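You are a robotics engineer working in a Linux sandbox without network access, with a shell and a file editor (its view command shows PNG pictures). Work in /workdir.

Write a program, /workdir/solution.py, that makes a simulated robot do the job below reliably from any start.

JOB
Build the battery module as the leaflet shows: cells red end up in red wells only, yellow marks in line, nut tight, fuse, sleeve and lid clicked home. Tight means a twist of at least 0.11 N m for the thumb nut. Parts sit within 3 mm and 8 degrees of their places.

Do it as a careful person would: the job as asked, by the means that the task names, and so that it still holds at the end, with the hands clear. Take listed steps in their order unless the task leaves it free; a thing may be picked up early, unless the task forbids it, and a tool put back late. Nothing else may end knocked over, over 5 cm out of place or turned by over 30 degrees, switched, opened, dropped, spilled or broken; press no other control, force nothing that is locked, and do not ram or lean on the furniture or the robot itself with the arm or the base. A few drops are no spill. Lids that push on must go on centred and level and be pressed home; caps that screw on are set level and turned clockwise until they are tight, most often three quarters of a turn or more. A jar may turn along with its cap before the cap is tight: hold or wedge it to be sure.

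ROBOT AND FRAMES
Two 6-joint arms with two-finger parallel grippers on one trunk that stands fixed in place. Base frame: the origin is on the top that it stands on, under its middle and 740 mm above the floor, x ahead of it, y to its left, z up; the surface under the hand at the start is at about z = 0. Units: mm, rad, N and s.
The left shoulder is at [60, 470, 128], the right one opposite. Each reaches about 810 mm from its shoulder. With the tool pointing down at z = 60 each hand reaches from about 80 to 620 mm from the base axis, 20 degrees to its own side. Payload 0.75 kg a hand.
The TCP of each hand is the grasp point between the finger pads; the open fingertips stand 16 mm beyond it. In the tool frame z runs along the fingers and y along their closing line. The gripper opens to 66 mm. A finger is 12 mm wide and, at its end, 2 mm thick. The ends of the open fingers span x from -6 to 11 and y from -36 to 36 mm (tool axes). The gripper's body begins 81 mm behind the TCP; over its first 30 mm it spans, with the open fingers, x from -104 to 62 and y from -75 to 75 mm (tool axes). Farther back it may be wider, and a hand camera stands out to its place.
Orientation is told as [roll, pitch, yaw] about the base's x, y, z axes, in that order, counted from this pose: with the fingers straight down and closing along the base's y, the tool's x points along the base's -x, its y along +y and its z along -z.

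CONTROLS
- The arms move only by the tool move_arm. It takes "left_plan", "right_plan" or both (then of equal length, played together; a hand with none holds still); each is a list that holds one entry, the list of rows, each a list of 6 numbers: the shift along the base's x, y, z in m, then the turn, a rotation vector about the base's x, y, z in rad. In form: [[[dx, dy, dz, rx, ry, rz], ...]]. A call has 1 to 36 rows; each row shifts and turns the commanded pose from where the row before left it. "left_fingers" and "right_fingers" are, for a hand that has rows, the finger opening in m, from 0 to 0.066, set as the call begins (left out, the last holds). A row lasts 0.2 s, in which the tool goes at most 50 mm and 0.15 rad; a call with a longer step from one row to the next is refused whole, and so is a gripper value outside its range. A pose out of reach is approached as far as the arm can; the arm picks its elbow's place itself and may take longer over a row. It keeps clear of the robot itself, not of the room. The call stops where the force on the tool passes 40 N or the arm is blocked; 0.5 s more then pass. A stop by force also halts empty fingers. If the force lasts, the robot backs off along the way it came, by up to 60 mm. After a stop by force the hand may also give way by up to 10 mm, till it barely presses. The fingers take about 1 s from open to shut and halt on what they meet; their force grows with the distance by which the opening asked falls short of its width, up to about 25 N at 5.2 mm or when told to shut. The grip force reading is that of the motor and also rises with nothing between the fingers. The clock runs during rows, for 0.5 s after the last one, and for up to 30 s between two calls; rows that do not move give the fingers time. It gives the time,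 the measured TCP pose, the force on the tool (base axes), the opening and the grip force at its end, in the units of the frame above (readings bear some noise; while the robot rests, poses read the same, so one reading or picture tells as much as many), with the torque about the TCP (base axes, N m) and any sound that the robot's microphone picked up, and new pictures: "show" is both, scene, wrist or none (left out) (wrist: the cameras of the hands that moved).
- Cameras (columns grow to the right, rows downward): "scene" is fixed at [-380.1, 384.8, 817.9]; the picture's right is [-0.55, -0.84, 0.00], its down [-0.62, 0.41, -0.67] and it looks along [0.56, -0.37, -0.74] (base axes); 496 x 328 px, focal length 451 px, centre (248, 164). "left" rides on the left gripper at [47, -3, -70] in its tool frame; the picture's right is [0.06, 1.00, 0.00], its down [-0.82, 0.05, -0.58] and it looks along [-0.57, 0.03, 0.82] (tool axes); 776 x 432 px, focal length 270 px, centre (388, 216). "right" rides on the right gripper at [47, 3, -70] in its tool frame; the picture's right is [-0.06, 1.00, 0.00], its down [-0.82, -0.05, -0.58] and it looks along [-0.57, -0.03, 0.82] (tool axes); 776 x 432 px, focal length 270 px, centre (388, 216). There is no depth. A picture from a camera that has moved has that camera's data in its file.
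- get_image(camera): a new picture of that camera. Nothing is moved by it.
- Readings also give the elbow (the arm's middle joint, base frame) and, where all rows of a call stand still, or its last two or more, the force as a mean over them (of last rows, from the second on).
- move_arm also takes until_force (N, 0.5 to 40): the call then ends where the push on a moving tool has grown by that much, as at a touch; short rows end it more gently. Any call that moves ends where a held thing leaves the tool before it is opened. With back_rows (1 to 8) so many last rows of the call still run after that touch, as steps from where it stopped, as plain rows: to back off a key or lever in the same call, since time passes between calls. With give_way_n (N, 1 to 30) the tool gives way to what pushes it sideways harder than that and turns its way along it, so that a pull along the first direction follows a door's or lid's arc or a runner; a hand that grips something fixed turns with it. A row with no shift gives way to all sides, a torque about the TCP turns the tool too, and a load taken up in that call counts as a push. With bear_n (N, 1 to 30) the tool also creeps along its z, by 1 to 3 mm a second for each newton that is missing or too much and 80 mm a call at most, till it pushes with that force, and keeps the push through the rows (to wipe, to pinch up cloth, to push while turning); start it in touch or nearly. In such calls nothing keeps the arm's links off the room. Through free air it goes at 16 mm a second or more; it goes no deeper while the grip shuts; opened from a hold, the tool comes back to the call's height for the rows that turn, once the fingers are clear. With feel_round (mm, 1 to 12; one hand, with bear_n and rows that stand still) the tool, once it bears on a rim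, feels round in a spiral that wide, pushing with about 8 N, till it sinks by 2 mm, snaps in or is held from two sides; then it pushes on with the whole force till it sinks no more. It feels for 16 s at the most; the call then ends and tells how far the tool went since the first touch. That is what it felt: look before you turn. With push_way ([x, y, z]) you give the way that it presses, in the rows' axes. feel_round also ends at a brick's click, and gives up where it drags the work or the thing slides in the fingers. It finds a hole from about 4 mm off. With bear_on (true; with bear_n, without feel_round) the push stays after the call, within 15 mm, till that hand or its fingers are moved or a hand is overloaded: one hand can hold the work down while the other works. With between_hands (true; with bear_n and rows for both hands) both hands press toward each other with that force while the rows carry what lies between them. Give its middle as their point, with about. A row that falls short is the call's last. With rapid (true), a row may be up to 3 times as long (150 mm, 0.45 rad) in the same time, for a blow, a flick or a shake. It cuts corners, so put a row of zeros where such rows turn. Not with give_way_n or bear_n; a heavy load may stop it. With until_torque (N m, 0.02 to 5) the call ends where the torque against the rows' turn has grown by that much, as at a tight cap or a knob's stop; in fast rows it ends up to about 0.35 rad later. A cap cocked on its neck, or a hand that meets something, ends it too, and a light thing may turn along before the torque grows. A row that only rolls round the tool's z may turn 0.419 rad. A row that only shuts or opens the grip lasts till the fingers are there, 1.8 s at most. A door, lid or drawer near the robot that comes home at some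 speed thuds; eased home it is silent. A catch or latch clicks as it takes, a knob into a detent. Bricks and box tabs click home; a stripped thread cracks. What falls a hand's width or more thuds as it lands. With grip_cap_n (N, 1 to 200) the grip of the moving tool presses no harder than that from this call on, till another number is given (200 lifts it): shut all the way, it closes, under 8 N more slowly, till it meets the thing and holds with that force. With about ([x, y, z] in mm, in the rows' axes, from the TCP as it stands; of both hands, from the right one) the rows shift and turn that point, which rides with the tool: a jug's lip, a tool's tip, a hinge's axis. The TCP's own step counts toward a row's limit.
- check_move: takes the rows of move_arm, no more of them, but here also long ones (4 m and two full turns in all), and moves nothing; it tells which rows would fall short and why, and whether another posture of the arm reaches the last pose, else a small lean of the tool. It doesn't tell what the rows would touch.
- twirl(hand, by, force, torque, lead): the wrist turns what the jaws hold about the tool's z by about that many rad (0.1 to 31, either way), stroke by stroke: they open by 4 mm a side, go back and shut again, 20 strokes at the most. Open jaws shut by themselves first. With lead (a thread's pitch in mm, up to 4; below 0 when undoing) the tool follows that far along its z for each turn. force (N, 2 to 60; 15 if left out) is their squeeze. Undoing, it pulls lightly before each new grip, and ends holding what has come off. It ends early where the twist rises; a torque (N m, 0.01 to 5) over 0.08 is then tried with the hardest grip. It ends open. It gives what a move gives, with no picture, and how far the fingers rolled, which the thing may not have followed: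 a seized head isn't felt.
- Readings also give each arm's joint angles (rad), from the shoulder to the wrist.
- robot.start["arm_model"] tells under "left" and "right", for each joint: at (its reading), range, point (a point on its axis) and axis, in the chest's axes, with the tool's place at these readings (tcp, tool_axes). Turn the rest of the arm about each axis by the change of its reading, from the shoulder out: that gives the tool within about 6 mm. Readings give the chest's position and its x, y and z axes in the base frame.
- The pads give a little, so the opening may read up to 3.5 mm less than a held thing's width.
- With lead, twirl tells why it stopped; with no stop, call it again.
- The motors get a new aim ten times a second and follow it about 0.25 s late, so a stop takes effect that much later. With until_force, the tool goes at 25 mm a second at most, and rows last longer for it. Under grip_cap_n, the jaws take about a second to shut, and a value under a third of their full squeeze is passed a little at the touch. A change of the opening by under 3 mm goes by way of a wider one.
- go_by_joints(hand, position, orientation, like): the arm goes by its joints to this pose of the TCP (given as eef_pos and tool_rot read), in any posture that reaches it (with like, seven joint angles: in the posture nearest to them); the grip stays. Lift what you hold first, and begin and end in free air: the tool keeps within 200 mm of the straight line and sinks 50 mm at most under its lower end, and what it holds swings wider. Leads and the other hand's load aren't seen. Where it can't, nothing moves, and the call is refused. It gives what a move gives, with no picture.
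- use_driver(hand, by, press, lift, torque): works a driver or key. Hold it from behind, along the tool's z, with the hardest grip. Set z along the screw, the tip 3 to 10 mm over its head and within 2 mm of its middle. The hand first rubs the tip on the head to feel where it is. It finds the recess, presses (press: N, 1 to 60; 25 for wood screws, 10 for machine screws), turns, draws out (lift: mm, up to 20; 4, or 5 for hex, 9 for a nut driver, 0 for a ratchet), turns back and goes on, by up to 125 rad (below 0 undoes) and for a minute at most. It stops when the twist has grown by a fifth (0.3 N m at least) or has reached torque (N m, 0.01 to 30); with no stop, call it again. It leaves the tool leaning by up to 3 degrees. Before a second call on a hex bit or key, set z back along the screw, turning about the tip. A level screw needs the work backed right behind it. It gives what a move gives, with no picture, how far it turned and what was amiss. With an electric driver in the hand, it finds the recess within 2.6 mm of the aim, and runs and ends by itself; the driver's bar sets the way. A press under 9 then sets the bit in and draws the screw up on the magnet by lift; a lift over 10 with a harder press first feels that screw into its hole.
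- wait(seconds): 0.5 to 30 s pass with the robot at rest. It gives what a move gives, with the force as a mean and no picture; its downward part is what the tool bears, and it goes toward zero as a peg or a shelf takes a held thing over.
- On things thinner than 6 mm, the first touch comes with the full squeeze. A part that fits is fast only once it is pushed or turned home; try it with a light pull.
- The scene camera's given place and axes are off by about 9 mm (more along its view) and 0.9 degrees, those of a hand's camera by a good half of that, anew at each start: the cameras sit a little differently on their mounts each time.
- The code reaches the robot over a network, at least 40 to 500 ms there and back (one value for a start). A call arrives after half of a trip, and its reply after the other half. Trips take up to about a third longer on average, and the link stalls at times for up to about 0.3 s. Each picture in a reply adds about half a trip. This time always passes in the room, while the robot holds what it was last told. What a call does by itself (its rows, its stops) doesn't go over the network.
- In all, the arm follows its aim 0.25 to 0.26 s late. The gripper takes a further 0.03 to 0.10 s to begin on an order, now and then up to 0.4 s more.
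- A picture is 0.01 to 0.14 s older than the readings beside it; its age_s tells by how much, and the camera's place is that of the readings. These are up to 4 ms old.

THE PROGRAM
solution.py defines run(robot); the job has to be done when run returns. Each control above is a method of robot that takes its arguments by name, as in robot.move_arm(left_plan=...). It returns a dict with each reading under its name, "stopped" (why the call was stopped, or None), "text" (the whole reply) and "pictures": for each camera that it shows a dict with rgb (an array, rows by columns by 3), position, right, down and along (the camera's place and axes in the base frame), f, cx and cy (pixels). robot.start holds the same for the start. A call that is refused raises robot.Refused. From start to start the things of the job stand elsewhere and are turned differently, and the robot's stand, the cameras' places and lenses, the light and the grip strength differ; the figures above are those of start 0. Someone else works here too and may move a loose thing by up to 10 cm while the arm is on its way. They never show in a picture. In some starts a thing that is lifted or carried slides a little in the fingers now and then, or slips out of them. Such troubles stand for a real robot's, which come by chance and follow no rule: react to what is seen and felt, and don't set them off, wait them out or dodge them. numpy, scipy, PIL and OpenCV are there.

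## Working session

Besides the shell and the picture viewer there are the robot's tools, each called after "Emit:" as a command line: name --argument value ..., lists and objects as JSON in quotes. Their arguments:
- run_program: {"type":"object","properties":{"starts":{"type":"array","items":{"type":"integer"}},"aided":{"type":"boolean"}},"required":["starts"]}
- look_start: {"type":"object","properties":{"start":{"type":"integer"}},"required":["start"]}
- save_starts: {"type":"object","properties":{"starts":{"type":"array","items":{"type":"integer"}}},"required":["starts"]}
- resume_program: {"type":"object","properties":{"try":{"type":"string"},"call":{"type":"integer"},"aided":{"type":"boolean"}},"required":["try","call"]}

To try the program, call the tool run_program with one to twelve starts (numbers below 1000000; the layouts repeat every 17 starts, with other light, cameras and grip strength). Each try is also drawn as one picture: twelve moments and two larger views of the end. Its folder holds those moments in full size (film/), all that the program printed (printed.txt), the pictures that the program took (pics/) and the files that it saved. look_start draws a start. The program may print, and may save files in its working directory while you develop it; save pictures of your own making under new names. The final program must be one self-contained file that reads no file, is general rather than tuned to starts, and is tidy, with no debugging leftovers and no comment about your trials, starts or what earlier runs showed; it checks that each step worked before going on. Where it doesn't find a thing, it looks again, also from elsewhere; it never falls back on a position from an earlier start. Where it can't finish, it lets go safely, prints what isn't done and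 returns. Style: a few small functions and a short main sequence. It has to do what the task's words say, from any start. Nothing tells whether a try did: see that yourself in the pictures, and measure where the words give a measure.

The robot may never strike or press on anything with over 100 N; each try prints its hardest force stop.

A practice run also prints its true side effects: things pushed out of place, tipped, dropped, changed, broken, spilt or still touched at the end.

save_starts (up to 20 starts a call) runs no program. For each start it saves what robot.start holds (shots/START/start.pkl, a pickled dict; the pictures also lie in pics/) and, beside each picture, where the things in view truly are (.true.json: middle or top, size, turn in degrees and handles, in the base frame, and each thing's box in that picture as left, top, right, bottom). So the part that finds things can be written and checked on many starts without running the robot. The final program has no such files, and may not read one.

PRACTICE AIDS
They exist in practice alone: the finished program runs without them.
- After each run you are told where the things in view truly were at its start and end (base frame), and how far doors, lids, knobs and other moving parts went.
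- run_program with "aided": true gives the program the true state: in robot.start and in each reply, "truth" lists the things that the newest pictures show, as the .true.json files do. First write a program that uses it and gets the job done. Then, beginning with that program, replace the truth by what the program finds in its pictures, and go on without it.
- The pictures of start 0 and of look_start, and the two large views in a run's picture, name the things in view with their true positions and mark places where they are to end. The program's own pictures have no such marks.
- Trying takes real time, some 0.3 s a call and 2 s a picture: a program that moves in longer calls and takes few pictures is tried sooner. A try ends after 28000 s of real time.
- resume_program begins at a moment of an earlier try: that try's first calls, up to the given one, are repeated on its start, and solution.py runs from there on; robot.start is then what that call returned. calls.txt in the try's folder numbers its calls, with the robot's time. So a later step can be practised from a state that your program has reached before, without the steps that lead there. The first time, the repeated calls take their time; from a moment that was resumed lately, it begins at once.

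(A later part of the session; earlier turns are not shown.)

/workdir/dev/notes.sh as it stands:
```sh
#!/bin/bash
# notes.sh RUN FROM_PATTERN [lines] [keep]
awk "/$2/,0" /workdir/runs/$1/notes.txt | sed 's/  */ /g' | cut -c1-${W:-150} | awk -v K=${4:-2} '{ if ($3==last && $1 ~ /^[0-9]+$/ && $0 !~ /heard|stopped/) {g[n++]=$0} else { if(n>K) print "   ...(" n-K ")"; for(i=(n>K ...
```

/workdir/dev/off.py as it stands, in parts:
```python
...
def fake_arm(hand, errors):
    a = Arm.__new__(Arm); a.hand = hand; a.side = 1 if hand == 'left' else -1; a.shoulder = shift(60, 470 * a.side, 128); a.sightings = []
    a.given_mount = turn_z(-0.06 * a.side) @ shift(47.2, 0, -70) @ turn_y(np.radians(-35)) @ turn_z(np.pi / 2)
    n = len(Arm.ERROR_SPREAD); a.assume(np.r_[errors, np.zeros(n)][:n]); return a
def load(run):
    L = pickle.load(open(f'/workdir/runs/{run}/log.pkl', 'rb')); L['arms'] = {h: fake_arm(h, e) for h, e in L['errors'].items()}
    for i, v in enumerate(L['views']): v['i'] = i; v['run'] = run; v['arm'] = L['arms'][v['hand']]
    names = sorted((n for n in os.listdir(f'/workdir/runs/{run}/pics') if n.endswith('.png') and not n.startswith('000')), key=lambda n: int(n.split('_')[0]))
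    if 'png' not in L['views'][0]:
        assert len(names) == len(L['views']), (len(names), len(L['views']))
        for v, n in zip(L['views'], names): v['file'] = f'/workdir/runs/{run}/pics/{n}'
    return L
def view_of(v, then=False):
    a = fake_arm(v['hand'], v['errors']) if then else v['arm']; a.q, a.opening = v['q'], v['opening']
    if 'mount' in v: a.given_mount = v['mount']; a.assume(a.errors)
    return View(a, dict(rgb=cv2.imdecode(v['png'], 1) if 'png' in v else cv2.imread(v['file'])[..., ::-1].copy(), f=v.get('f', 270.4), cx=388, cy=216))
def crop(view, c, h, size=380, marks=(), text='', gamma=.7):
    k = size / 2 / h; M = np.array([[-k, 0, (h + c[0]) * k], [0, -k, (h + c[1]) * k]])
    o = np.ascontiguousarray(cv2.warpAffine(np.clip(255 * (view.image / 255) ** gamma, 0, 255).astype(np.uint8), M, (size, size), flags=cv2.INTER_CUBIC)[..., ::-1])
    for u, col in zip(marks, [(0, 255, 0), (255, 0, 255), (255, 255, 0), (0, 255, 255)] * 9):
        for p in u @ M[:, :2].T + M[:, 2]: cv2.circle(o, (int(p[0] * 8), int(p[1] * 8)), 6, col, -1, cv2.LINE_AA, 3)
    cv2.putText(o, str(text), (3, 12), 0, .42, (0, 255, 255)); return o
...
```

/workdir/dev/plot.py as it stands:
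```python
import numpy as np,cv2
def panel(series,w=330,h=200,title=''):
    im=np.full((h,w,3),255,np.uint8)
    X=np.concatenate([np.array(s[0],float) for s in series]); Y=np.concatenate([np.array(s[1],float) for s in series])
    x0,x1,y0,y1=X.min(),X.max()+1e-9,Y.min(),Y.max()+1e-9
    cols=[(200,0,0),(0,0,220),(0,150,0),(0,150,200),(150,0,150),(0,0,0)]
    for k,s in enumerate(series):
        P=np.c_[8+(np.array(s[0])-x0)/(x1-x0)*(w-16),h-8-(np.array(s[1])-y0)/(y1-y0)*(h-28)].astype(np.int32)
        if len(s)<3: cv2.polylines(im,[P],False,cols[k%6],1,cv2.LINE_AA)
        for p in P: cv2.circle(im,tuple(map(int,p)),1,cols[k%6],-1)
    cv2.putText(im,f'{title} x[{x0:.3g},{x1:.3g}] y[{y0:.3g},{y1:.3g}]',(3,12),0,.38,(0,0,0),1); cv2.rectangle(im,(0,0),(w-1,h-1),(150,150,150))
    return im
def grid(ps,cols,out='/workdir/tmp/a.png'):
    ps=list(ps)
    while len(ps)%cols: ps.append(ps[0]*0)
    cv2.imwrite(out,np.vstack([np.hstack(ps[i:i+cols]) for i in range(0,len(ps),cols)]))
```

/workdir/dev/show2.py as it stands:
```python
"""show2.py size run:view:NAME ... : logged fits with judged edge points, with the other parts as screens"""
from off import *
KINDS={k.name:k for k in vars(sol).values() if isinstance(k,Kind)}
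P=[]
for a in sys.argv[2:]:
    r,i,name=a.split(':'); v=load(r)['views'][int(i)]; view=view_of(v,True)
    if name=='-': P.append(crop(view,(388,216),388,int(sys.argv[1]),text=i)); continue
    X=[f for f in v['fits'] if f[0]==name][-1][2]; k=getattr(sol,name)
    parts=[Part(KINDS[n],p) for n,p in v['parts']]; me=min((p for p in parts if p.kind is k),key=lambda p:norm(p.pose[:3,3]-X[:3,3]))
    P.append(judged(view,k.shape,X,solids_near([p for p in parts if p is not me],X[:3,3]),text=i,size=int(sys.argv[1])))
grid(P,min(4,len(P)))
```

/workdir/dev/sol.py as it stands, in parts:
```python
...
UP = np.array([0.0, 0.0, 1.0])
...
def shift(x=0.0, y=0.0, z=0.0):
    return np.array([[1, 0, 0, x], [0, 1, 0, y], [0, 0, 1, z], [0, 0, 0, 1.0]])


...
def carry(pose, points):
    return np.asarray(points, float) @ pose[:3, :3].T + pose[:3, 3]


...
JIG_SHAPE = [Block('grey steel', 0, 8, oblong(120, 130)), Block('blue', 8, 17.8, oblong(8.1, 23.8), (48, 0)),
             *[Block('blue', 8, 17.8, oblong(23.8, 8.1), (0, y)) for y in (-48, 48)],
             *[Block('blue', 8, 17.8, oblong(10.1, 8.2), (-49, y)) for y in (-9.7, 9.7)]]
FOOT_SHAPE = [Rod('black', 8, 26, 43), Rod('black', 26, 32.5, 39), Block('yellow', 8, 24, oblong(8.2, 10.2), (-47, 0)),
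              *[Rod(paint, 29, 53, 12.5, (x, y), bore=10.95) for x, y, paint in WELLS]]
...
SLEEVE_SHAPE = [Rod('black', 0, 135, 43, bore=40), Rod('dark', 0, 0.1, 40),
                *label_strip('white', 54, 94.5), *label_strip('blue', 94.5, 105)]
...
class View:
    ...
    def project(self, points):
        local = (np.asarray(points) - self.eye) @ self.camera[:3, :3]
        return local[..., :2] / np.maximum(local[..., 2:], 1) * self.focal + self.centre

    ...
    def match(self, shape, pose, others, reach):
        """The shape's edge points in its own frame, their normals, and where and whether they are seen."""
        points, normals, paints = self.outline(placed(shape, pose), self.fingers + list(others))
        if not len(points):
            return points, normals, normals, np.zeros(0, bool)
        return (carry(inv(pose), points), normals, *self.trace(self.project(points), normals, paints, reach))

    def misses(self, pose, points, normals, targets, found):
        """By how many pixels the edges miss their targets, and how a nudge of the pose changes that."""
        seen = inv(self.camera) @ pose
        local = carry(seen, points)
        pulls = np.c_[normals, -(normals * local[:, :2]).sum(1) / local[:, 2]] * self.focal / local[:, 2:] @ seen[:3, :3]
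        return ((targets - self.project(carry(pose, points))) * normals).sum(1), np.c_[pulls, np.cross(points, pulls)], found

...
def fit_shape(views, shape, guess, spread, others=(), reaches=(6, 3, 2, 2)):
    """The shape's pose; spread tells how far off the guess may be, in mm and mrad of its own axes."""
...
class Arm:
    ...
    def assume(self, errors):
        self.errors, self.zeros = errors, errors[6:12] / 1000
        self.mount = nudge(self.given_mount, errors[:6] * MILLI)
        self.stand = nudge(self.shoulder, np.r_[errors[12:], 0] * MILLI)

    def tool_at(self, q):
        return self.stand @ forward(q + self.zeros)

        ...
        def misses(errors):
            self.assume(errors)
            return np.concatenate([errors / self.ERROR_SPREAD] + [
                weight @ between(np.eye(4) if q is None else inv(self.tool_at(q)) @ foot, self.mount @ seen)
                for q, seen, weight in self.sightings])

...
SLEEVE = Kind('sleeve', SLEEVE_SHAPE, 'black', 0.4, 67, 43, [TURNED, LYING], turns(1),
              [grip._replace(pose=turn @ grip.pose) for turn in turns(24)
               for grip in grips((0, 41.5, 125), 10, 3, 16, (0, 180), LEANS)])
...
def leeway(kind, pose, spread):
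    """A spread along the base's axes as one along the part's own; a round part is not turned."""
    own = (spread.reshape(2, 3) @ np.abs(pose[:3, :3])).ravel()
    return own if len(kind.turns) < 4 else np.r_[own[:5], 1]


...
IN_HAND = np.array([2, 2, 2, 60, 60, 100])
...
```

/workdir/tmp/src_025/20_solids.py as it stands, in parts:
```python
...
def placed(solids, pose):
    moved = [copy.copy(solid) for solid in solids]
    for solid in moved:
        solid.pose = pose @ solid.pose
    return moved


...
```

```bash
cd /workdir/dev; grep -v "glance\|shows" ../runs/028_start52/notes.txt | awk '/== step 11/,0' | sed 's/  */ /g' | grep "fit NUT\|PLAN" | cut -c1-130 | head -16;  W=140 ./notes.sh 028_start52 '== step 12' 80 1 | grep -v "fit JIG\|\.\.\.("
```

```text
PLAN 471 4.3 2s right thumb nut RELAY [ 229. -369. 26. -0. 15. 33.] [121. -50. 26. -0. 15. 30.]
 v110 fit NUT 0.63 n29 [ 226.6 -370.7 -0.7 0. -0.1 -12.3] d [-0.3 0.4 -0.8 3.1 -2.9 0. ]
PLAN 520 4.4 1s right thumb nut RELAY [ 220. -443. 26. -0. 15. 15.] [143. -31. 26. -0. 15. 75.]
 v134 fit NUT 0.59 n27 [ 216.7 -443.7 -0.1 -0. 0. 0.5] d [-0.2 -0.1 -0.8 0.8 -1.9 0. ]
PLAN 570 4.8 2s right thumb nut RELAY [ 219. -445. 26. -0. 15. -24.] [145. -34. 26. -0. 15. 0.]
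 v158 fit NUT 0.59 n27 [ 216.7 -443.7 -0.6 0. -0.1 -8.6] d [ 0.1 0.6 -0.8 0.8 -0.5 0. ]
PLAN 620 4.9 2s right thumb nut RELAY [ 219. -442. 25. -0. 15. 42.] [209. -47. 26. 0. 15. 165.]
 v182 fit NUT 0.57 n26 [ 216.7 -443.9 -0.4 -0. -0. -3.3] d [ 0.3 0.5 -0.3 1.7 -1.3 -0. ]
PLAN 670 4.9 2s right thumb nut RELAY [ 219. -446. 26. 0. -15. 141.] [211. -51. 26. 0. -15. 75.]
 v206 fit NUT 0.88 n46 [ 216.2 -444.3 -1.5 -0.2 0.2 -8.6] d [-0.3 -0.4 -1.5 -3. 1.1 -0. ]
 v207 fit NUT 0.87 n45 [ 216.4 -444.6 -1.1 -0.2 0.1 -8.6] d [ 0.2 -0.2 0.4 0.1 -0.3 0. ]
 v208 fit NUT 0.68 n27 [ 215.9 -444.1 25.5 0.3 1.1 -7.8] d [ 0.3 -0.5 0.4 7.5 -3. 0. ]
 v209 fit NUT 0.90 n36 [210. -47.2 37.3 0.2 -1.1 -75.5] d [ 0.5 -0.1 0.1 1.7 -20.1 0. ]
PLAN 695 0.3 0s left thumb nut build [213. -47. 26. 0. 1. -90.] [289. 50. 155. -0. -0. -61.]
 v210 fit NUT 0.85 n40 [212.5 -43.3 -0.1 0.2 0.7 -75.1] d [-3.5 0.4 -0.1 -6.5 -1.4 -0. ]
 v211 fit NUT 0.82 n42 [212.6 -43.6 -0.1 0.2 0.6 -75.1] d [ 0.2 0. -0. 0.2 -0.7 0. ]
== step 12 fuse 806
PLAN 806 8.3 1s right fuse RELAY [ 325. -260. 14. 0. 45. 5.] [ 219. -110. 25. 0. -45. -60.]
 807 l travel [300.7 449.8 248.5 -0.3 -17. 0. ] F [ 5.5 -0.2 3.9] w 65.8 
 808 r travel [ 325.6 -257.7 58.6 -0.2 44.2 4.1] F [1.3 0.4 3.1] w 49.9 
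 v216 fit FUSE 0.56 n43 [ 299.9 -261.3 8.1 89.8 -0.2 94.6] d [ 0.2 0.8 0.7 -2.6 4.7 0.7]
 810 r take_hold [ 326.9 -257.9 37.5 -0.2 44.1 4.3] F [1.2 1.7 3.6] w 28.1 
 v217 fit FUSE 0.67 n47 [ 299.9 -261.4 7.8 89.9 -0.2 93.5] d [ -0.2 -0.3 -0. 0.5 -19.8 -0.4]
 812 r glide [ 326.1 -259.5 29.3 -0.3 44.2 4.5] F [0.8 0.6 2.2] w 28.1 
 814 r glide [ 325.6 -259.9 16.2 -0.3 44. 4.4] F [1. 1.6 2.8] w 28.1 
 815 r grip [ 325.1 -260. 15.7 0. 44.2 4.8] F [0.6 1.3 3.7] w 12.8 
 816 r lift [ 325.2 -259.2 38.7 -0.5 46.1 4.6] F [-0.1 0.2 -5.8] w 12.8 
 v218 fit FUSE 0.69 n34 [ 299.2 -261.2 31.1 92. 0.4 94.2] d [ 0.2 0. -0.2 4.5 -14.8 -0.1]
 818 r travel [ 217.5 -104.8 61.8 -1. -45.5 -59.6] F [0.2 1.8 3.2] w 12.8 
 v219 fit FUSE 0.77 n40 [ 221.6 -113.2 36.4 -1.5 0.6 29.1] d [ 0.3 -1.6 -0.1 -33.1 12.6 -8. ]
 820 r put_down [ 216.4 -105.7 39.2 -0.1 -43.7 -59.5] F [0. 1.8 3.9] w 12.8 
 821 r glide [ 216.9 -106.7 37.3 -0.1 -43.7 -59.4] F [-0.7 2.5 1.4] w 12.8 
 827 r glide [ 217.5 -108.5 25.6 -0.1 -44.1 -59.6] F [-1.1 5.4 8.1] w 12.8 
 828 r ease [ 217.7 -108.5 25.6 0. -44.1 -59.5] F [1.2 9.1 6.1] w 12.8 
 830 r ease [ 217.8 -108.7 25.7 0.1 -44.3 -59.4] F [0.7 3.4 0.5] w 12.8 
 831 r grip [ 217.2 -108.9 25.4 -0.1 -44.1 -59.5] F [ 0.4 4.5 -0.4] w 19.7 
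 832 r let_go [ 216.6 -110. 46.8 -1.3 -45. -58.9] F [-0.5 -0.2 -5.2] w 19.7 
 833 r let_go [ 216.5 -109.3 71.1 -1.4 -45.1 -59. ] F [ 0.3 1.6 -5.4] w 66.1 
PLAN 833 1.3 0s right fuse build [ 224. -118. 28. -0. -15. 120.] [289. 25. 151. -0. -15. 88.]
 834 r travel [ 222.3 -115.2 161.1 -0.3 -14.7 120.2] F [0.1 1.9 3.6] w 49.9 
 835 r travel [ 222.9 -116.4 73.7 -0.5 -15. 120.1] F [-0.5 0.9 3. ] w 49.9 
 v220 fit FUSE 0.59 n42 [ 221.9 -117.6 0.1 0.2 -0.8 30.3] d [ -1.5 -1. 0.2 7.1 -11.1 2.4]
 837 r take_hold [ 221.7 -118.6 50.3 -0.9 -15.3 120.5] F [-0.4 0.9 3. ] w 28.1 
 v221 fit FUSE 0.74 n52 [ 221.8 -117.2 -0.4 0.2 -0.7 30.1] d [ 0.1 0.4 -0.4 -0.3 0.9 -3.3]
 839 r glide [ 223.1 -118.9 42.2 -1. -15.3 120.3] F [0.1 2. 3.4] w 28.1 
 841 r glide [ 223.2 -119.7 26.7 -0.9 -15.4 119.6] F [ 0.3 -0.6 3.3] w 28.1 
 842 r grip [ 223. -119.8 26.5 -0.9 -15.3 119.7] F [ 0.8 -1.2 3.1] w 12.8 
 843 r lift [ 222.6 -119. 51.6 0.7 -14.5 120.4] F [ 0.2 0.3 -5.7] w 12.8 
 v222 fit FUSE 0.80 n39 [ 220.4 -117.7 24.4 -1. 0.4 30.3] d [-0.3 -0.4 -0.2 -7.3 -2.1 -5.1]
 845 r travel [287.6 23.4 184.7 -0.3 -15.9 88.9] F [ 0.5 -1.5 1.4] w 12.8 
 v223 fit FUSE 0.59 n29 [286. 25.7 157.8 -0.4 1.2 -2.2] d [ -0.6 -0.7 0.1 -14.2 28.1 -11. ]
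 v223 fit BOARD 0.82 n226 [289.8 49. 115.4 -0.2 -0.1 -2.2] d [ 0.2 -2.8 0.1 0.1 -0.1 -10.6]
 847 r line_up [289.1 20.3 178.7 -1.6 -16.1 89. ] F [ 8.5 14.4 2.8] w 12.8 
 v224 fit FUSE 0.54 n25 [288.1 22.4 152. -0.3 -0.1 -1.7] d [-0. -0.2 0.2 -1.1 -0.2 12.4]
 v224 fit BOARD 0.86 n221 [289.7 48.8 115.5 -0.2 -0.1 -2.1] d [ 0. -0.1 0.1 0. 0. 1. ]
 849 r glide [288.9 20.1 175.1 -1.6 -16.1 89.1] F [ 5.3 12.9 1.7] w 12.8 
 852 r glide [289. 20.2 163.9 -1.7 -16.3 88.9] F [ 6.2 12.1 2.5] w 12.8 
 v225 fit FUSE 0.69 n34 [288.5 22.7 137.2 0.1 -0.6 -2.1] d [ 0.2 0.1 -0.1 2.8 -6.2 -3.7]
 v225 fit BOARD 0.88 n190 [289.8 48.9 115.7 -0.2 -0.1 -2.2] d [ 0.1 -0. 0. -0. 0. -0.2]
 854 r glide [288.5 19.9 161.7 -1.8 -16.3 89.1] F [ 5.5 12.3 2.9] w 12.8 
 864 r glide [289.2 20.1 152.7 -2.8 -18.2 89. ] F [ 3.5 5.6 10.8] w 12.8 
 865 r glide [289.1 20. 149.4 -2.9 -18.2 89. ] F [ 2.9 4.4 10.4] w 12.8 {'heard': 'snap'}
 level -1.1 offset [0 0] miss [0.6 0.1] True
 866 r ease [288.9 19.8 149.4 -2.9 -18.2 89. ] F [ 0.9 -0.7 6. ] w 12.8 
 868 r ease [288. 18.7 149.4 -2.7 -17.7 89. ] F [-2.8 -7.3 1.2] w 12.8 
 869 r grip [287.9 18.7 149.5 -2.7 -17.7 89. ] F [-0.7 -0.3 -0.4] w 19.7 
 870 r let_go [286.7 16.4 167. -2.2 -16.7 89.4] F [-4.6 -9.4 -3.6] w 19.7 
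 871 r let_go [286.4 17. 193.1 -2.2 -16.7 89.9] F [ -6.5 -11. -4.4] w 65.5 
truth [([285.0, 24.0, 135.0], -91.0, 2, [123.0, 147.0])]
== step 13 sleeve 872
PLAN 872 3.9 0s right sleeve build [ 425. -119. 131. -0. -30. 61.] [324. 26. 156. -0. -30. 60.]
 873 r travel [ 425.2 -118.2 174.8 -0.4 -30.3 61.3] F [8.7 8.3 0.5] w 49.6 
 v227 fit SLEEVE 0.71 n32 [389.7 -94.2 -1.4 0.8 -0.1 -1.4] d [ -0.9 1.7 -2.3 10.8 1.4 -46.9]
 875 r take_hold [ 423.5 -120.1 152.1 0.1 -31. 58.7] F [ 1.2 -0.3 3.1] w 18.6 
 v228 fit SLEEVE 0.80 n33 [390.1 -94.6 -1.2 0.6 -0.4 -1.4] d [ 0.5 -0.4 0.3 -4.3 -4.9 0.1]
 877 r glide [ 423. -119.7 143.4 0.4 -30.9 58.3] F [ 1.6 -0.1 3.7] w 18.6 
 879 r glide [ 422.9 -119.6 129.7 0.5 -31. 58.5] F [0.6 1.3 4.7] w 18.6 
 880 r grip [ 423.6 -119.7 129.7 0.5 -31.1 58.3] F [0.9 2.5 5.8] w 3.2 
 881 r lift [ 423.5 -120.3 149.6 1. -28.8 58.8] F [-0.6 0.3 -6.3] w 3.2 
 883 r travel [320.3 26.6 297.6 -0.3 -30.2 60. ] F [ -7.1 -14.3 -10.2] w 3.2 
 884 l travel [138.7 168.1 185. -0.5 -45.3 -38.3] F [ 0.5 -0.4 4.1] w 65.8 
 v230 fit SLEEVE 0.74 n98 [280.1 47.8 170.8 -0.4 0.9 1.1] d [-5.8 -1. 4.2 -0.4 15.8 20.6]
 v230 fit SLEEVE 0.93 n124 [279.6 48. 170.7 -0.2 1.1 5.9] d [ -0.4 0.3 -0.1 2.5 3.8 -20.2]
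```

View /workdir/runs/028_start52/film.png

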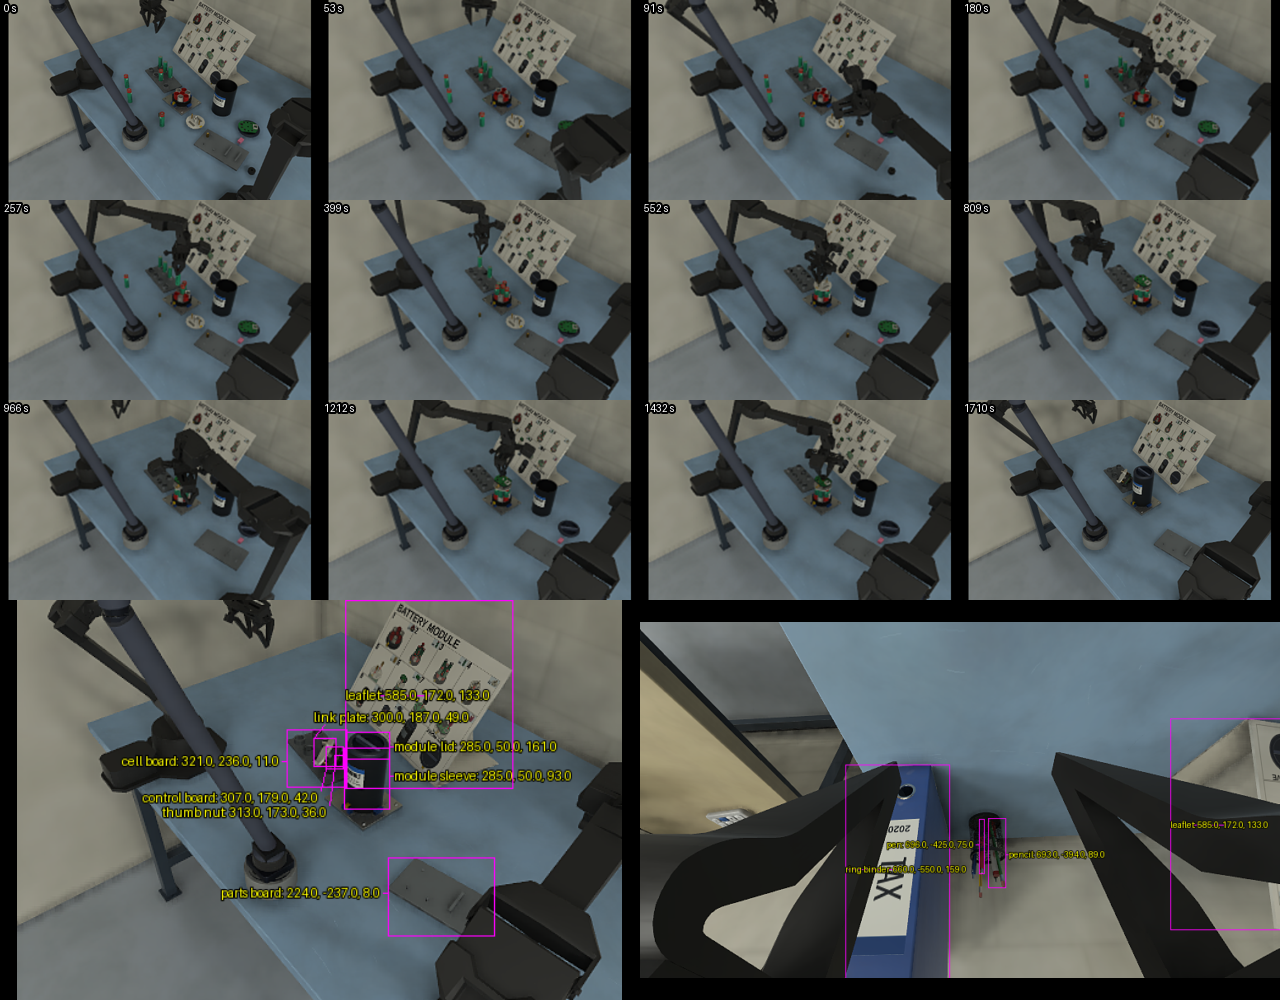

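```bash
cd /workdir/dev; awk '/ 881 r lift/,/== step 14/' ../runs/028_start52/notes.txt | sed 's/  */ /g' | cut -c1-135 | grep -v "fit JIG" | head -22; python3 show2.py 440 028_start52:229:- 028_start52:230:- 028_start52:231:- 
```

```text
 881 r lift [ 423.5 -120.3 149.6 1. -28.8 58.8] F [-0.6 0.3 -6.3] w 3.2 
 883 r travel [320.3 26.6 297.6 -0.3 -30.2 60. ] F [ -7.1 -14.3 -10.2] w 3.2 
 884 l travel [138.7 168.1 185. -0.5 -45.3 -38.3] F [ 0.5 -0.4 4.1] w 65.8 
 v230 fit SLEEVE 0.74 n98 [280.1 47.8 170.8 -0.4 0.9 1.1] d [-5.8 -1. 4.2 -0.4 15.8 20.6]
 v230 fit SLEEVE 0.93 n124 [279.6 48. 170.7 -0.2 1.1 5.9] d [ -0.4 0.3 -0.1 2.5 3.8 -20.2]
 v230 fit PLATE 0.50 n92 [290. 49.1 85.7 -0.2 0.1 -1. ] d [ 1.8 -0.4 0. 0.1 0.3 -0.2]
 886 r line_up [325. 23.9 289.4 -1.4 -30.5 53.9] F [ 8.5 16. 7. ] w 3.2 
 v231 fit SLEEVE 0.95 n141 [288.7 48.1 161.5 -0.6 0.3 -0.8] d [-0.6 -1.2 -0.2 -1.4 3.7 -0.5]
 v231 fit SLEEVE 0.95 n142 [288.7 48. 161.5 -0.6 0.3 -0.8] d [-0. -0. 0. -0.2 0.1 0.1]
 v231 fit PLATE 0.54 n97 [290. 49.1 85.8 -0.2 0.1 -1.6] d [ 0. -0.2 0. 0. 0.1 -9.7]
 888 r glide [325.7 24.7 283.9 -1.5 -30.6 54.2] F [ 5.7 11.8 4.1] w 3.2 
 889 r glide [325.9 25. 276.3 -1.6 -30.4 54.1] F [ 7.6 15.5 5.5] w 3.2 
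 890 r glide [325.8 24.6 268.5 -1.6 -30.4 54.2] F [ 7.6 15.3 5. ] w 3.2 
 891 r glide [325.4 23.9 262.5 -1.6 -30.4 54.2] F [ 6.7 15.9 4.5] w 3.2 
 892 r glide [325.9 24.3 257.5 -1.6 -30.4 54.2] F [ 6.4 14.6 3.9] w 3.2 
 v232 fit SLEEVE 0.91 n128 [290.7 47.9 129.9 -0.8 0.1 -0.6] d [ 1.2 -0. 0.4 -0.7 -3. 0.5]
 v232 fit SLEEVE 0.89 n124 [291. 47.8 130. -0.8 0. -0.6] d [ 0.3 -0.1 0.1 0. -1.2 0.9]
 v232 fit PLATE 0.52 n88 [290.1 49.1 85.9 -0.3 0.1 -1.6] d [ 0.2 -0. 0. -0. 0. 0.4]
 894 r glide [326.4 24.3 254.9 -1.6 -30.4 53.5] F [ 7.5 13.4 3.8] w 3.2 
 895 r glide [325.1 25.1 253.8 -1.6 -30.6 53.5] F [ 7.6 13.7 3.9] w 3.2 
 896 r glide [324.9 25.2 253.3 -1.5 -30.8 53.5] F [ 7. 13.3 5.5] w 3.2 
 897 r glide [324.7 25.1 252.9 -1.3 -31. 53.3] F [ 7.1 12.8 5.8] w 3.2 
```

View /workdir/tmp/a.png

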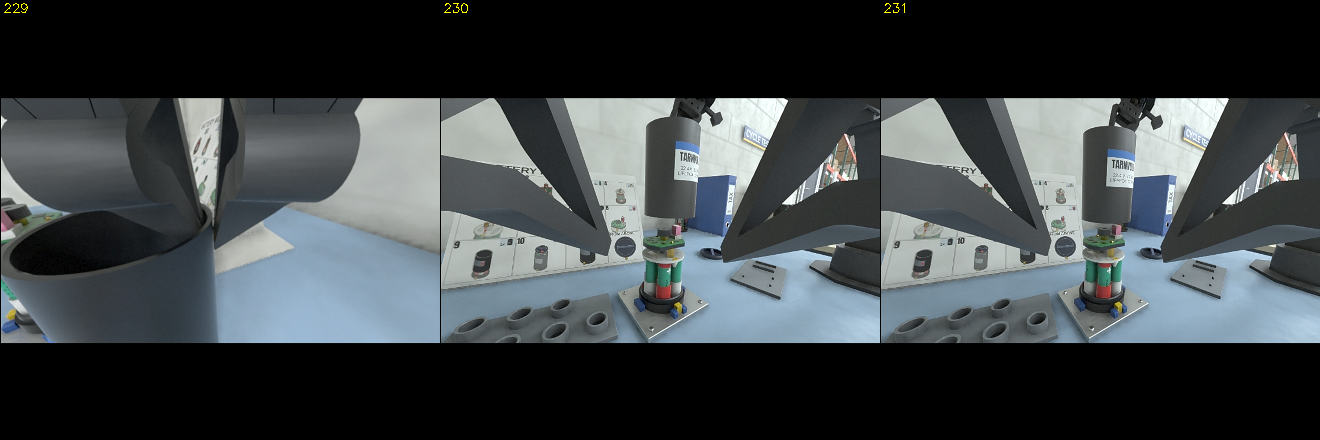

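```bash
cd /workdir/dev; awk '/ 897 r glide/,/== step 14/' ../runs/028_start52/notes.txt | sed 's/  */ /g' | cut -c1-125 | grep -v "fit JIG" | awk '{k=$1 $2 $3; if (k!=last) print; last=k}' | head -52
```

```text
 897 r glide [324.7 25.1 252.9 -1.3 -31. 53.3] F [ 7.1 12.8 5.8] w 3.2 
 898 r glide [324.1 24.9 251.9 -1.2 -31.3 53.3] F [ 4.8 13.4 4.7] w 3.2 
 899 r glide [324.1 25.7 249.6 -1. -31.4 53.3] F [ 5.1 11.4 5.7] w 3.2 
 900 r glide [323.8 25.5 247. -1. -31.3 53.4] F [ 3.4 11.1 4.8] w 3.2 
 901 r glide [323.5 25.5 243.3 -0.9 -31.7 53.5] F [ 5.7 11.1 6.1] w 3.5 
 902 r glide [323.6 25.5 239.4 -0.8 -32.1 53.6] F [ 3.7 10.3 7. ] w 3.5 
 903 r glide [323.9 25.7 236.4 -0.5 -32.6 53.3] F [2.5 8.3 8.4] w 3.8 
 904 r glide [324.8 25.3 234.2 -0.3 -33.1 53. ] F [2.9 7.1 8.3] w 3.8 
 905 r glide [327.7 24.2 231.2 -0.2 -33.7 52.7] F [ 2.7 5.6 11.6] w 4.6 
 906 r glide [328.2 23.8 228.4 0. -34.1 52. ] F [ 3.1 4. 12.7] w 4.9 
 level 74.0 offset [0 0] miss [ 3.3 -1.5] False
 907 r insert [323.4 23.5 231.6 0. -33. 52.2] F [-4.1 -8.2 -0.6] w 4.1 
 908 r line_up [321. 24.1 265.8 -0.9 -30.7 52.7] F [ -6.4 -12. -7.2] w 3.2 
 v233 fit SLEEVE 0.91 n126 [290.1 56.3 138.5 2.7 -1.4 -3.7] d [ 3.9 6.8 -0.1 50.4 -32. -33.5]
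 v233 fit PLATE 0.18 n32 [290. 49. 85.7 -0.2 0.1 -1.1] d [-0. -0. 0. -0. 0. 8.]
 910 r line_up [322.5 24.3 266.9 -1.4 -27.3 54.9] F [ -6.5 -11.9 -7.2] w 3.2 
 v234 fit SLEEVE 0.93 n148 [286.8 49.3 139. -0.2 -0.1 -1.6] d [-0.3 0.3 -0.1 -1.3 -1.4 -2. ]
 v234 fit PLATE 0.21 n37 [291.3 48.3 85.8 -0.2 0.1 -1.8] d [ 1.4 -0.7 0. -0. 0.2 -4.2]
 912 r glide [324.6 24.3 264.4 -1.4 -27.5 54.8] F [2.7 7.7 4.8] w 3.2 
 913 r glide [324.8 24.1 260.1 -1.4 -27.2 54.9] F [ 4.2 10.7 4.4] w 3.2 
 914 r glide [325.5 24. 256.1 -1.5 -26.9 54.9] F [ 4.4 10.4 4.4] w 3.2 
 v235 fit SLEEVE 0.93 n145 [289.8 47.9 127.9 -0.6 -0. -1.6] d [ 0.3 -0.3 -0.2 -0.3 -2.2 1.8]
 v235 fit PLATE 0.12 n20 [289.9 49. 85.7 -0.2 0.1 -1.5] d [-0. -0. 0. -0. -0. 0.3]
 916 r glide [326.3 24.9 254.3 -1.5 -27.2 54.9] F [ 5.5 10.1 5.4] w 3.2 
 917 r glide [326.3 25.3 253.8 -1.4 -27.3 54.9] F [ 6.2 12.6 6. ] w 3.2 
 918 r glide [326.3 25. 252.9 -1.4 -27.6 54.7] F [ 7.7 12.2 7.7] w 3.2 
 919 r glide [326.2 24.4 252.4 -1.3 -27.9 54.7] F [ 6.8 11.9 8.3] w 3.2 
 920 r glide [326.2 24.1 251.9 -1.3 -28. 54.5] F [ 6.1 11. 8. ] w 3.2 
 921 r glide [326.4 24.2 250.4 -1.4 -28.2 54.3] F [ 6.2 10.8 9.7] w 3.2 
 922 r glide [326.4 24.5 249.4 -1.2 -28.4 54.1] F [5.1 9.9 8.8] w 3.2 
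 923 r glide [326.3 25.5 248.7 -1.2 -28.6 54. ] F [6.3 8.4 7.6] w 3.2 
 924 r glide [326.3 24.9 247.1 -1.2 -28.6 53.9] F [ 6.6 11.2 7.7] w 3.2 
 925 r glide [320.1 28.6 239.3 -0.9 -28.5 54.4] F [ 5.4 12.3 8.3] w 3.2 
 926 r glide [318.4 27.6 231.6 -0.4 -28.5 54.3] F [ 3.4 10.3 6.4] w 3.5 
 927 r glide [318.2 27.9 225.9 -0.4 -28.6 54.6] F [2.3 9.8 6.9] w 3.8 
 928 r glide [318.8 26.5 225.5 -0.2 -29.2 54.5] F [ 1.9 8.9 10.2] w 3.8 
 929 r glide [321.7 25.6 224.6 -0. -29.9 54.3] F [ 0.3 6.8 12.7] w 4.1 
 level 69.7 offset [0 0] miss [-3.8 0.6] False
 930 r insert [319.9 23.3 225.6 -0.1 -28.2 54.4] F [-7.7 -7.9 -3. ] w 4.1 
 931 r line_up [322.7 24.2 267.7 -1.2 -27.1 54.9] F [ -7.5 -12.8 -8.2] w 2.6 
 v236 fit SLEEVE 0.90 n129 [302.5 69.8 141.8 9.7 -6.4 -4.3] d [ 15.2 21.6 2.3 172.2 -115.7 -40.4]
 v236 fit PLATE 0.07 n13 [289.6 47.7 85.7 -0.2 0.1 -1.5] d [-0.3 -1.4 0. 0.1 -0. 0.8]
 933 r line_up [319.6 19.6 263.9 -0.8 -15.6 56.9] F [-5.4 -7. -4.5] w 2.6 
 v237 fit SLEEVE 0.87 n124 [283.3 42.2 135.6 -0.1 -0.4 -1.5] d [-0. -1.1 -0.2 -2.6 -3.9 2.4]
 v237 fit PLATE 0.07 n12 [290. 48.7 85.8 -0.2 0.1 -1.4] d [ 0.1 -0.5 0. 0. 0. 2.4]
 935 r glide [322.5 22.1 259.8 -0.8 -15.6 56.9] F [ -9.1 -15.6 -9.9] w 2.6 
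 936 r glide [324.9 24.2 258.6 -0.8 -15.6 57. ] F [ -7.5 -13.8 -7.2] w 2.6 
 v238 fit SLEEVE 0.89 n140 [288.5 47. 130.2 -0.1 -0.4 -1.5] d [-0.1 0.2 -0.2 1.2 0.5 -1.9]
 v238 fit PLATE 0.06 n10 [289.9 49. 85.8 -0.2 0.1 -1.5] d [-0. -0. 0. 0. 0. 0.1]
 938 r glide [327.1 26.4 256. -0.9 -15.8 56.9] F [-0.5 1.6 1.8] w 2.6 
 939 r glide [326.7 25.4 255.9 -0.8 -15.4 57. ] F [ -6.7 -10.2 -5.5] w 2.6 
 940 r glide [327.9 26.7 248.7 -0.9 -15. 57. ] F [ 4.9 13.5 4.7] w 2.6 
```

```bash
cd /workdir/dev; cat > c1.py <<'E'
"""c1.py size x y z halfpx run:view... : crops around a base point"""
from off import *
size,x,y,z,h=map(float,sys.argv[1:6]); P=[]
for a in sys.argv[6:]:
    r,i=a.split(':'); v=load(r)['views'][int(i)]; view=view_of(v,True)
    P.append(crop(view,view.project(np.array([x,y,z])),h,int(size),text=i))
grid(P,min(4,len(P)))
E
python3 c1.py 330 290 49 120 75 028_start52:{232,233,235,236}; python3 - <<'E'
from off import *
L=load('028_start52')
for i in (226,231,232,233,235,236):
    print(i,[(t['name'].split()[-1],t['centre'],t['yaw'],t['tilt']) for t in L['views'][i]['truth'] if t['name'].split()[-1] in ('plate','sleeve','fuse') or t['name']=='control board'])
E
```

```text
226 [('plate', [285.0, 51.0, 110.0], -91.0, 0), ('board', [285.0, 51.0, 122.0], -91.0, 0), ('fuse', [285.0, 24.0, 135.0], -91.0, 2), ('sleeve', [386.0, -95.0, 68.0], -88.0, 0)]
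231 [('plate', [285.0, 51.0, 110.0], -91.0, 0), ('board', [285.0, 51.0, 122.0], -91.0, 0), ('fuse', [285.0, 24.0, 135.0], -91.0, 2), ('sleeve', [287.0, 48.0, 227.0], -90.0, 1)]
232 [('plate', [285.0, 51.0, 110.0], -91.0, 0), ('board', [285.0, 51.0, 122.0], -91.0, 0), ('fuse', [285.0, 24.0, 135.0], -91.0, 2), ('sleeve', [288.0, 49.0, 195.0], -90.0, 1)]
233 [('plate', [281.0, 63.0, 113.0], -94.0, 10), ('board', [280.0, 65.0, 126.0], -94.0, 10), ('fuse', [277.0, 40.0, 142.0], -94.0, 10), ('sleeve', [286.0, 53.0, 204.0], -93.0, 3)]
235 [('plate', [281.0, 63.0, 113.0], -94.0, 10), ('board', [280.0, 65.0, 126.0], -94.0, 10), ('fuse', [277.0, 40.0, 142.0], -94.0, 10), ('sleeve', [288.0, 48.0, 193.0], -91.0, 1)]
236 [('plate', [300.0, 187.0, 49.0], 62.0, 122), ('board', [307.0, 179.0, 42.0], 62.0, 122), ('fuse', [325.0, 191.0, 22.0], 61.0, 120), ('sleeve', [292.0, 59.0, 206.0], -92.0, 12)]
```

View /workdir/tmp/a.png

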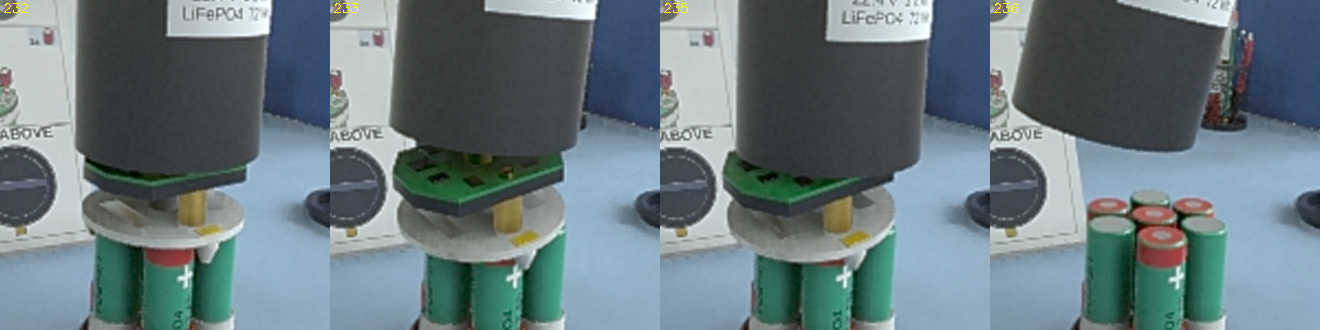

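```bash
cd /workdir/dev; cat > s1.py <<'E'
from off import *
import glob
for d in sorted(glob.glob('/workdir/runs/02[678]_start*')):
    try: L=load(d.split('/')[-1])
    except Exception: continue
    rows=[]
    for v in L['views']:
        if v['tag']!='13': continue
        F={f[0]:f for f in v['fits']}
        if 'SLEEVE' not in F or 'PLATE' not in F or F['PLATE'][3]<.35 or F['SLEEVE'][2][2,3]>145: continue
        T={t['name']:np.array(t['centre']) for t in v['truth']}
        if 'link plate' not in T or 'control board' not in T: continue
        a=fake_arm(v['hand'],v['errors']); a.given_mount=v['mount']; a.assume(a.errors); eye=(a.tool_at(v['q'])@a.mount)[:3,3]
        s=carry(F['SLEEVE'][2],67.5*UP); p=carry(F['PLATE'][2],25*UP); j=F['JIG'][2][:3,3]
        w=(p-eye)[:2]; dist=norm(w); w/=dist; R=np.array([w,[-w[1],w[0]]])
        foot=T['module foot']+[4,0,0]
        rows.append(np.r_[R@((s-p)-(T['module sleeve']-T['control board']))[:2], R@((s-j)-(T['module sleeve']-foot))[:2], R@((p-j)-(T['link plate']-foot))[:2], s[2]-T['module sleeve'][2],(T['control board']-foot)[:2]])
    if rows: m=np.mean(rows,0); print(d[-11:],len(rows),v['hand'][0],int(dist),int(eye[2]),'s-b',m[:2],'s-j',m[2:4],'p-j',m[4:6],'dz',m[6:7],'board',m[7:])
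E
python3 s1.py
```

```text
026_start27 1 r 286 206 s-b [-2.6 -1.1] s-j [-2.7 -1.2] p-j [-0.7 -0.9] dz [-0.3] board [-1. -1.]Traceback (most recent call last):
  File "/workdir/dev/s1.py", line 16, in <module>
    foot=T['module foot']+[4,0,0]
         ~^^^^^^^^^^^^^^^
KeyError: 'module foot'
```

```bash
cd /workdir/dev; sed -i "s/foot=T\['module foot'\]+\[4,0,0\]/foot=[np.array(t['centre']) for u in L['views'][:v['i']] for t in u['truth'] if t['name']=='module foot'][-1]+[4,0,0]/" s1.py; python3 s1.py
```

```text
026_start27 1 r 286 206 s-b [-2.6 -1.1] s-j [-2.7 -1.2] p-j [-0.7 -0.9] dz [-0.3] board [-1. -1.]
026_start30 1 r 278 201 s-b [-2.1 -0.2] s-j [-2.5 -0.7] p-j [-0.9 -1.3] dz [0.7] board [-2. -1.]
026_start42 1 r 277 197 s-b [-2.6  0.6] s-j [-2.4  0.5] p-j [ 0.2 -0.1] dz [1.] board [-1.  0.]
026_start50 1 r 261 195 s-b [-1.3 -0. ] s-j [-0.8 -0.8] p-j [ 0.5 -0.7] dz [0.5] board [-1.  0.]
027_start23 4 r 273 200 s-b [-3.  -0.1] s-j [-2.7 -1.2] p-j [ 0.2 -1.1] dz [1.1] board [0. 2.]
027_start29 1 r 296 199 s-b [-2.3  0.6] s-j [-2.9  0.2] p-j [-0.5 -0.5] dz [1.3] board [ 1. -1.]
027_start31 1 r 298 203 s-b [-1.  -0.2] s-j [-2.   0.2] p-j [-1.   0.4] dz [-0.] board [ 0. -1.]
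027_start32 1 r 296 208 s-b [-3.1 -0.4] s-j [-2.9 -0.8] p-j [ 0.2 -0.4] dz [0.9] board [0. 0.]
027_start34 1 r 308 203 s-b [-4.   0.5] s-j [-3.1  0.7] p-j [0.9 0.1] dz [0.9] board [0. 0.]
027_start35 1 r 268 194 s-b [-1.4  0.9] s-j [-1.7  0.3] p-j [-0.3 -0.6] dz [1.8] board [0. 0.]
027_start36 1 r 280 212 s-b [-1.1 -1.3] s-j [-1.1 -0.8] p-j [ 0.6 -0.3] dz [0.5] board [0. 0.]
027_start37 3 r 282 200 s-b [-3.3  0.7] s-j [-2.5  0.4] p-j [0.2 0.1] dz [1.] board [ 1.  -0.3]
027_start38 3 r 280 205 s-b [-2.3  0.3] s-j [-3.1 -0.9] p-j [-0.7 -1.2] dz [1.6] board [0. 1.]
027_start39 17 r 293 198 s-b [-2.8  1. ] s-j [-2.4  0.8] p-j [-0.4  0.2] dz [0.7] board [1. 0.]
027_start41 1 r 295 201 s-b [-1.5 -0.2] s-j [-1.8  0.6] p-j [-0.8 -0. ] dz [0.5] board [ 1. -1.]
027_start45 1 r 295 198 s-b [-4.  -0.6] s-j [-4.6 -0.9] p-j [-0.6 -0.4] dz [0.6] board [1. 0.]
028_start52 1 r 270 200 s-b [-2.6 -0.1] s-j [-1.4  0.2] p-j [1.3 0.2] dz [2.5] board [0. 1.]
028_start53 1 r 282 207 s-b [-2.1 -0.6] s-j [-1.7 -0.5] p-j [0.3 0.1] dz [1.6] board [ 2. -1.]
028_start54 1 r 281 202 s-b [-3.2  0. ] s-j [-2.7  0.3] p-j [0.4 0.3] dz [1.1] board [0. 0.]
028_start55 1 r 280 211 s-b [-1.9 -0.3] s-j [-1.9 -0.2] p-j [0.  0.1] dz [1.] board [0. 1.]
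028_start57 1 r 272 199 s-b [-2.5  0.5] s-j [-2.5  0.2] p-j [ 0.  -0.3] dz [1.5] board [1. 0.]
028_start58 1 r 300 204 s-b [-1.3 -0.8] s-j [-2.5 -1.3] p-j [-1.3 -0.5] dz [-0.3] board [-1.  0.]
028_start59 1 r 277 199 s-b [-2.8 -0.8] s-j [-2.7 -0.1] p-j [0.  0.7] dz [1.8] board [-1. -1.]
028_start60 1 r 282 206 s-b [-2.  1.] s-j [-2.8  0.8] p-j [-0.8 -0.2] dz [1.7] board [ 1. -1.]
028_start61 1 r 277 201 s-b [-1.8 -0.3] s-j [-2.4 -0.1] p-j [-0.7  0.2] dz [1.] board [1. 0.]
028_start62 1 r 290 201 s-b [-1. -1.] s-j [-2.4 -1.3] p-j [-2.7 -0.5] dz [-0.2] board [-1.  2.]
028_start63 1 r 297 203 s-b [-1.5  0.3] s-j [-1.4  0.1] p-j [ 0.1 -0.2] dz [1.3] board [ 1. -1.]
```

```bash
cd /workdir/dev; cat ../src/20_solids.py | sed -n 1,122p; cat > s2.py <<'E'
from off import *
import glob
np.set_printoptions(precision=2)
out=[]
for d in sorted(glob.glob('/workdir/runs/02[678]_start*')):
    try: L=load(d.split('/')[-1])
    except Exception: continue
    V=[v for v in L['views'] if v['tag']=='13']
    if not V: continue
    v=V[-1]; view=view_of(v,True); J=[f for f in v['fits'] if f[0]=='JIG'][0][2]
    X=J@shift(z=26); others=placed(JIG_SHAPE+FOOT_SHAPE,J)
    m=view.match(SLEEVE_SHAPE,X,others,3); miss,_,found=view.misses(X,*m); p=m[0]
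    c=view.project(carry(X,p*[0,0,1])); px=view.project(carry(X,p)); 
    outw=np.sign(((px-c)*m[1]).sum(1)); up=view.project(carry(X,p+UP))-px; upw=np.sign((up*m[1]).sum(1)); vert=np.abs((up*m[1]).sum(1))/norm(up,axis=1)<.3
    r=np.hypot(p[:,0],p[:,1]); side=found&vert&(np.abs(r-43)<.02); lat=((px-c)@[1,0])>0
    f=fit_shape([view],SLEEVE_SHAPE,X,leeway(SLEEVE,X,IN_HAND*2),others)
    w=(X[:3,3]-view.eye)[:2]; w/=norm(w)
    row=[(np.median((miss*outw)[side&lat])+np.median((miss*outw)[side&~lat]))/2]+[np.median((miss*upw)[found&~vert&(np.abs(p[:,2]-z)<.1)]) for z in (54,94.5,105,135)]+[(f.pose-X)[:2,3]@w,(carry(f.pose,67*UP)-carry(X,67*UP))[:2]@w,(f.pose-X)[2,3]]
    out.append(row)
    t=[t for t in v['truth'] if t['name']=='module sleeve'][0]
print(np.nanmean(out,0),np.nanstd(out,0),t)
E
python3 s2.py 2>&1 | grep -v Warn | tail -3
```

```text
# ---------------------------------------------------------------- solids

# each paint in the shade and in full light; the table's also stands for any background
PAINTS = dict(table=((55, 70, 78), (130, 162, 188)), red=((60, 8, 7), (175, 55, 52)),
              white=((70, 74, 72), (225, 230, 226)), black=((11, 12, 14), (46, 51, 54)),
              steel=((75, 79, 78), (175, 180, 178)), grey=((58, 66, 70), (140, 148, 148)),
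              blue=((19, 32, 57), (46, 88, 160)), yellow=((96, 86, 20), (215, 192, 45)),
              teal=((16, 53, 43), (52, 156, 120)), green=((22, 62, 34), (47, 126, 68)),
              brass=((48, 50, 27), (150, 126, 62)), pink=((72, 44, 61), (185, 116, 152)),
              slate=((9, 11, 16), (54, 62, 75)), bar=((60, 69, 86), (90, 101, 125)),
              dark=((1, 1, 1), (16, 16, 12)), finger=((14, 16, 18), (55, 58, 58)))
PAINT = {name: number for number, name in enumerate(PAINTS)}
FAR = 1e9


def strokes(starts, ends):
    """Points along straight edges, with the edges' directions."""
    points, ways = [], []
    for start, end in zip(np.array(starts, float), np.array(ends, float)):
        length = norm(end - start)
        count = int(np.clip(length / 2, 0, 16))
        points.append(np.linspace(start, end, count + 2)[1:-1])
        ways.append(np.tile((end - start) / length, (count, 1)))
    return np.vstack(points), np.vstack(ways)


class Solid:
    """A simple shape whose side, top and bottom each have one paint."""

    def __init__(self, paints, at):
        names = paints.split()
        self.paints = np.array([PAINT[name] for name in (names + names[-1:] * 2)[:3]])
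        self.pose = shift(*at)


class Rod(Solid):
    def __init__(self, paints, low, high, radius, at=(0, 0), bore=0.0):
        super().__init__(paints, at)
        self.low, self.high, self.radius, self.bore = low, high, radius, bore

    def hit(self, eye, rays):
        """How far each ray runs to this solid, and the paint that it meets."""
        square, along = (rays[:, :2] ** 2).sum(1) + 1e-12, rays[:, :2] @ eye[:2]

        def crossings(radius):
            root = np.sqrt(np.maximum(along ** 2 - square * (eye[:2] @ eye[:2] - radius ** 2), 0))
            return (-along - root) / square, (-along + root) / square

        ends = (np.array([[self.low], [self.high]]) - eye[2]) / (rays[:, 2] + 1e-12)
        first, last = crossings(self.radius)
        enter, leave = np.maximum(ends.min(0), first), np.minimum(ends.max(0), last)
        if self.bore:
            first, last = crossings(self.bore)
            enter = np.where((enter > first) & (enter < last), last, enter)
        face = np.where(enter == ends.min(0), 1 + (rays[:, 2] > 0), 0)
        return np.where((enter < leave) & (enter > 0), enter, FAR), self.paints[face]

    def edges(self, eye):
        angles = heading(eye) + np.array([1, -1]) * np.arccos(min(1, self.radius / (norm(eye[:2]) + 1e-9)))
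        flanks = self.radius * np.c_[np.cos(angles), np.sin(angles), [0, 0]]
        points, ways = strokes(flanks + self.low * UP, flanks + self.high * UP)
        for radius, height in itertools.product(filter(None, (self.radius, self.bore)), (self.low, self.high)):
            angles = around(60 if radius > 25 else 24 if radius > 4.8 else 12)
            points = np.vstack([points, np.c_[radius * np.cos(angles), radius * np.sin(angles), height + 0 * angles]])
            ways = np.vstack([ways, np.c_[-np.sin(angles), np.cos(angles), 0 * angles]])
        return points, ways


class Block(Solid):
    def __init__(self, paints, low, high, outline, at=(0, 0), top_outline=None):
        super().__init__(paints, at)
        bottom = np.insert(np.array(outline, float), 2, low, axis=1)
        top = np.insert(np.array(top_outline or outline, float), 2, high, axis=1)
        sides = np.cross(np.roll(bottom, -1, 0) - bottom, top - bottom)
        self.normals = np.vstack([sides, UP, -UP])
        self.levels = np.r_[(sides * bottom).sum(1), high, -low]
        self.faces = np.r_[[0] * len(sides), 1, 2]
        self.lines = strokes([*top, *bottom, *bottom], [*np.roll(top, -1, 0), *np.roll(bottom, -1, 0), *top])

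    def hit(self, eye, rays):
        slopes = self.normals @ rays.T
        runs = (self.levels - self.normals @ eye)[:, None] / (slopes + 1e-12)
        entries = np.where(slopes < 0, runs, -FAR)
        enter, leave = entries.max(0), np.where(slopes >= 0, runs, FAR).min(0)
        return np.where((enter < leave) & (enter > 0), enter, FAR), self.paints[self.faces[entries.argmax(0)]]

    def edges(self, _):
        return self.lines


def oblong(length, width):
    return [(x * length / 2, y * width / 2) for x, y in ((-1, -1), (1, -1), (1, 1), (-1, 1))]


def placed(solids, pose):
    moved = [copy.copy(solid) for solid in solids]
    for solid in moved:
        solid.pose = pose @ solid.pose
    return moved


def cast(solids, eye, rays):
    """How far each ray runs to the nearest solid, and the paint that it meets there."""
    depth, paint = np.full(len(rays), FAR), np.zeros(len(rays), int)
    for solid in solids:
        axes = solid.pose[:3, :3]
        run, met = solid.hit((eye - solid.pose[:3, 3]) @ axes, rays @ axes)
        depth, paint = np.minimum(depth, run), np.where(run < depth, met, paint)
    return depth, paint


def edges_of(solids, eye):
    """Points on the solids' edges and outlines as seen from the eye, with their directions."""
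    points, ways = [], []
    for solid in solids:
        axes = solid.pose[:3, :3]
        own_points, own_ways = solid.edges((eye - solid.pose[:3, 3]) @ axes)
        points.append(carry(solid.pose, own_points))
        ways.append(own_ways @ axes.T)
    return np.vstack(points), np.vstack(ways)

  return _methods._mean(a, axis=axis, dtype=dtype,
  ret = ret.dtype.type(ret / rcount)
[ 0.1  -0.39 -0.17 -0.23 -0.23 -0.75 -0.6  -0.09] [0.39 0.45 0.3  0.3  0.37 0.79 0.61 0.37] {'name': 'module sleeve', 'centre': [285.0, -50.0, 93.0], 'size': [86.0, 86.0, 135.0], 'yaw': -90.0, 'tilt': 0, 'foot_top_z': [25.0, 160.0]}
```

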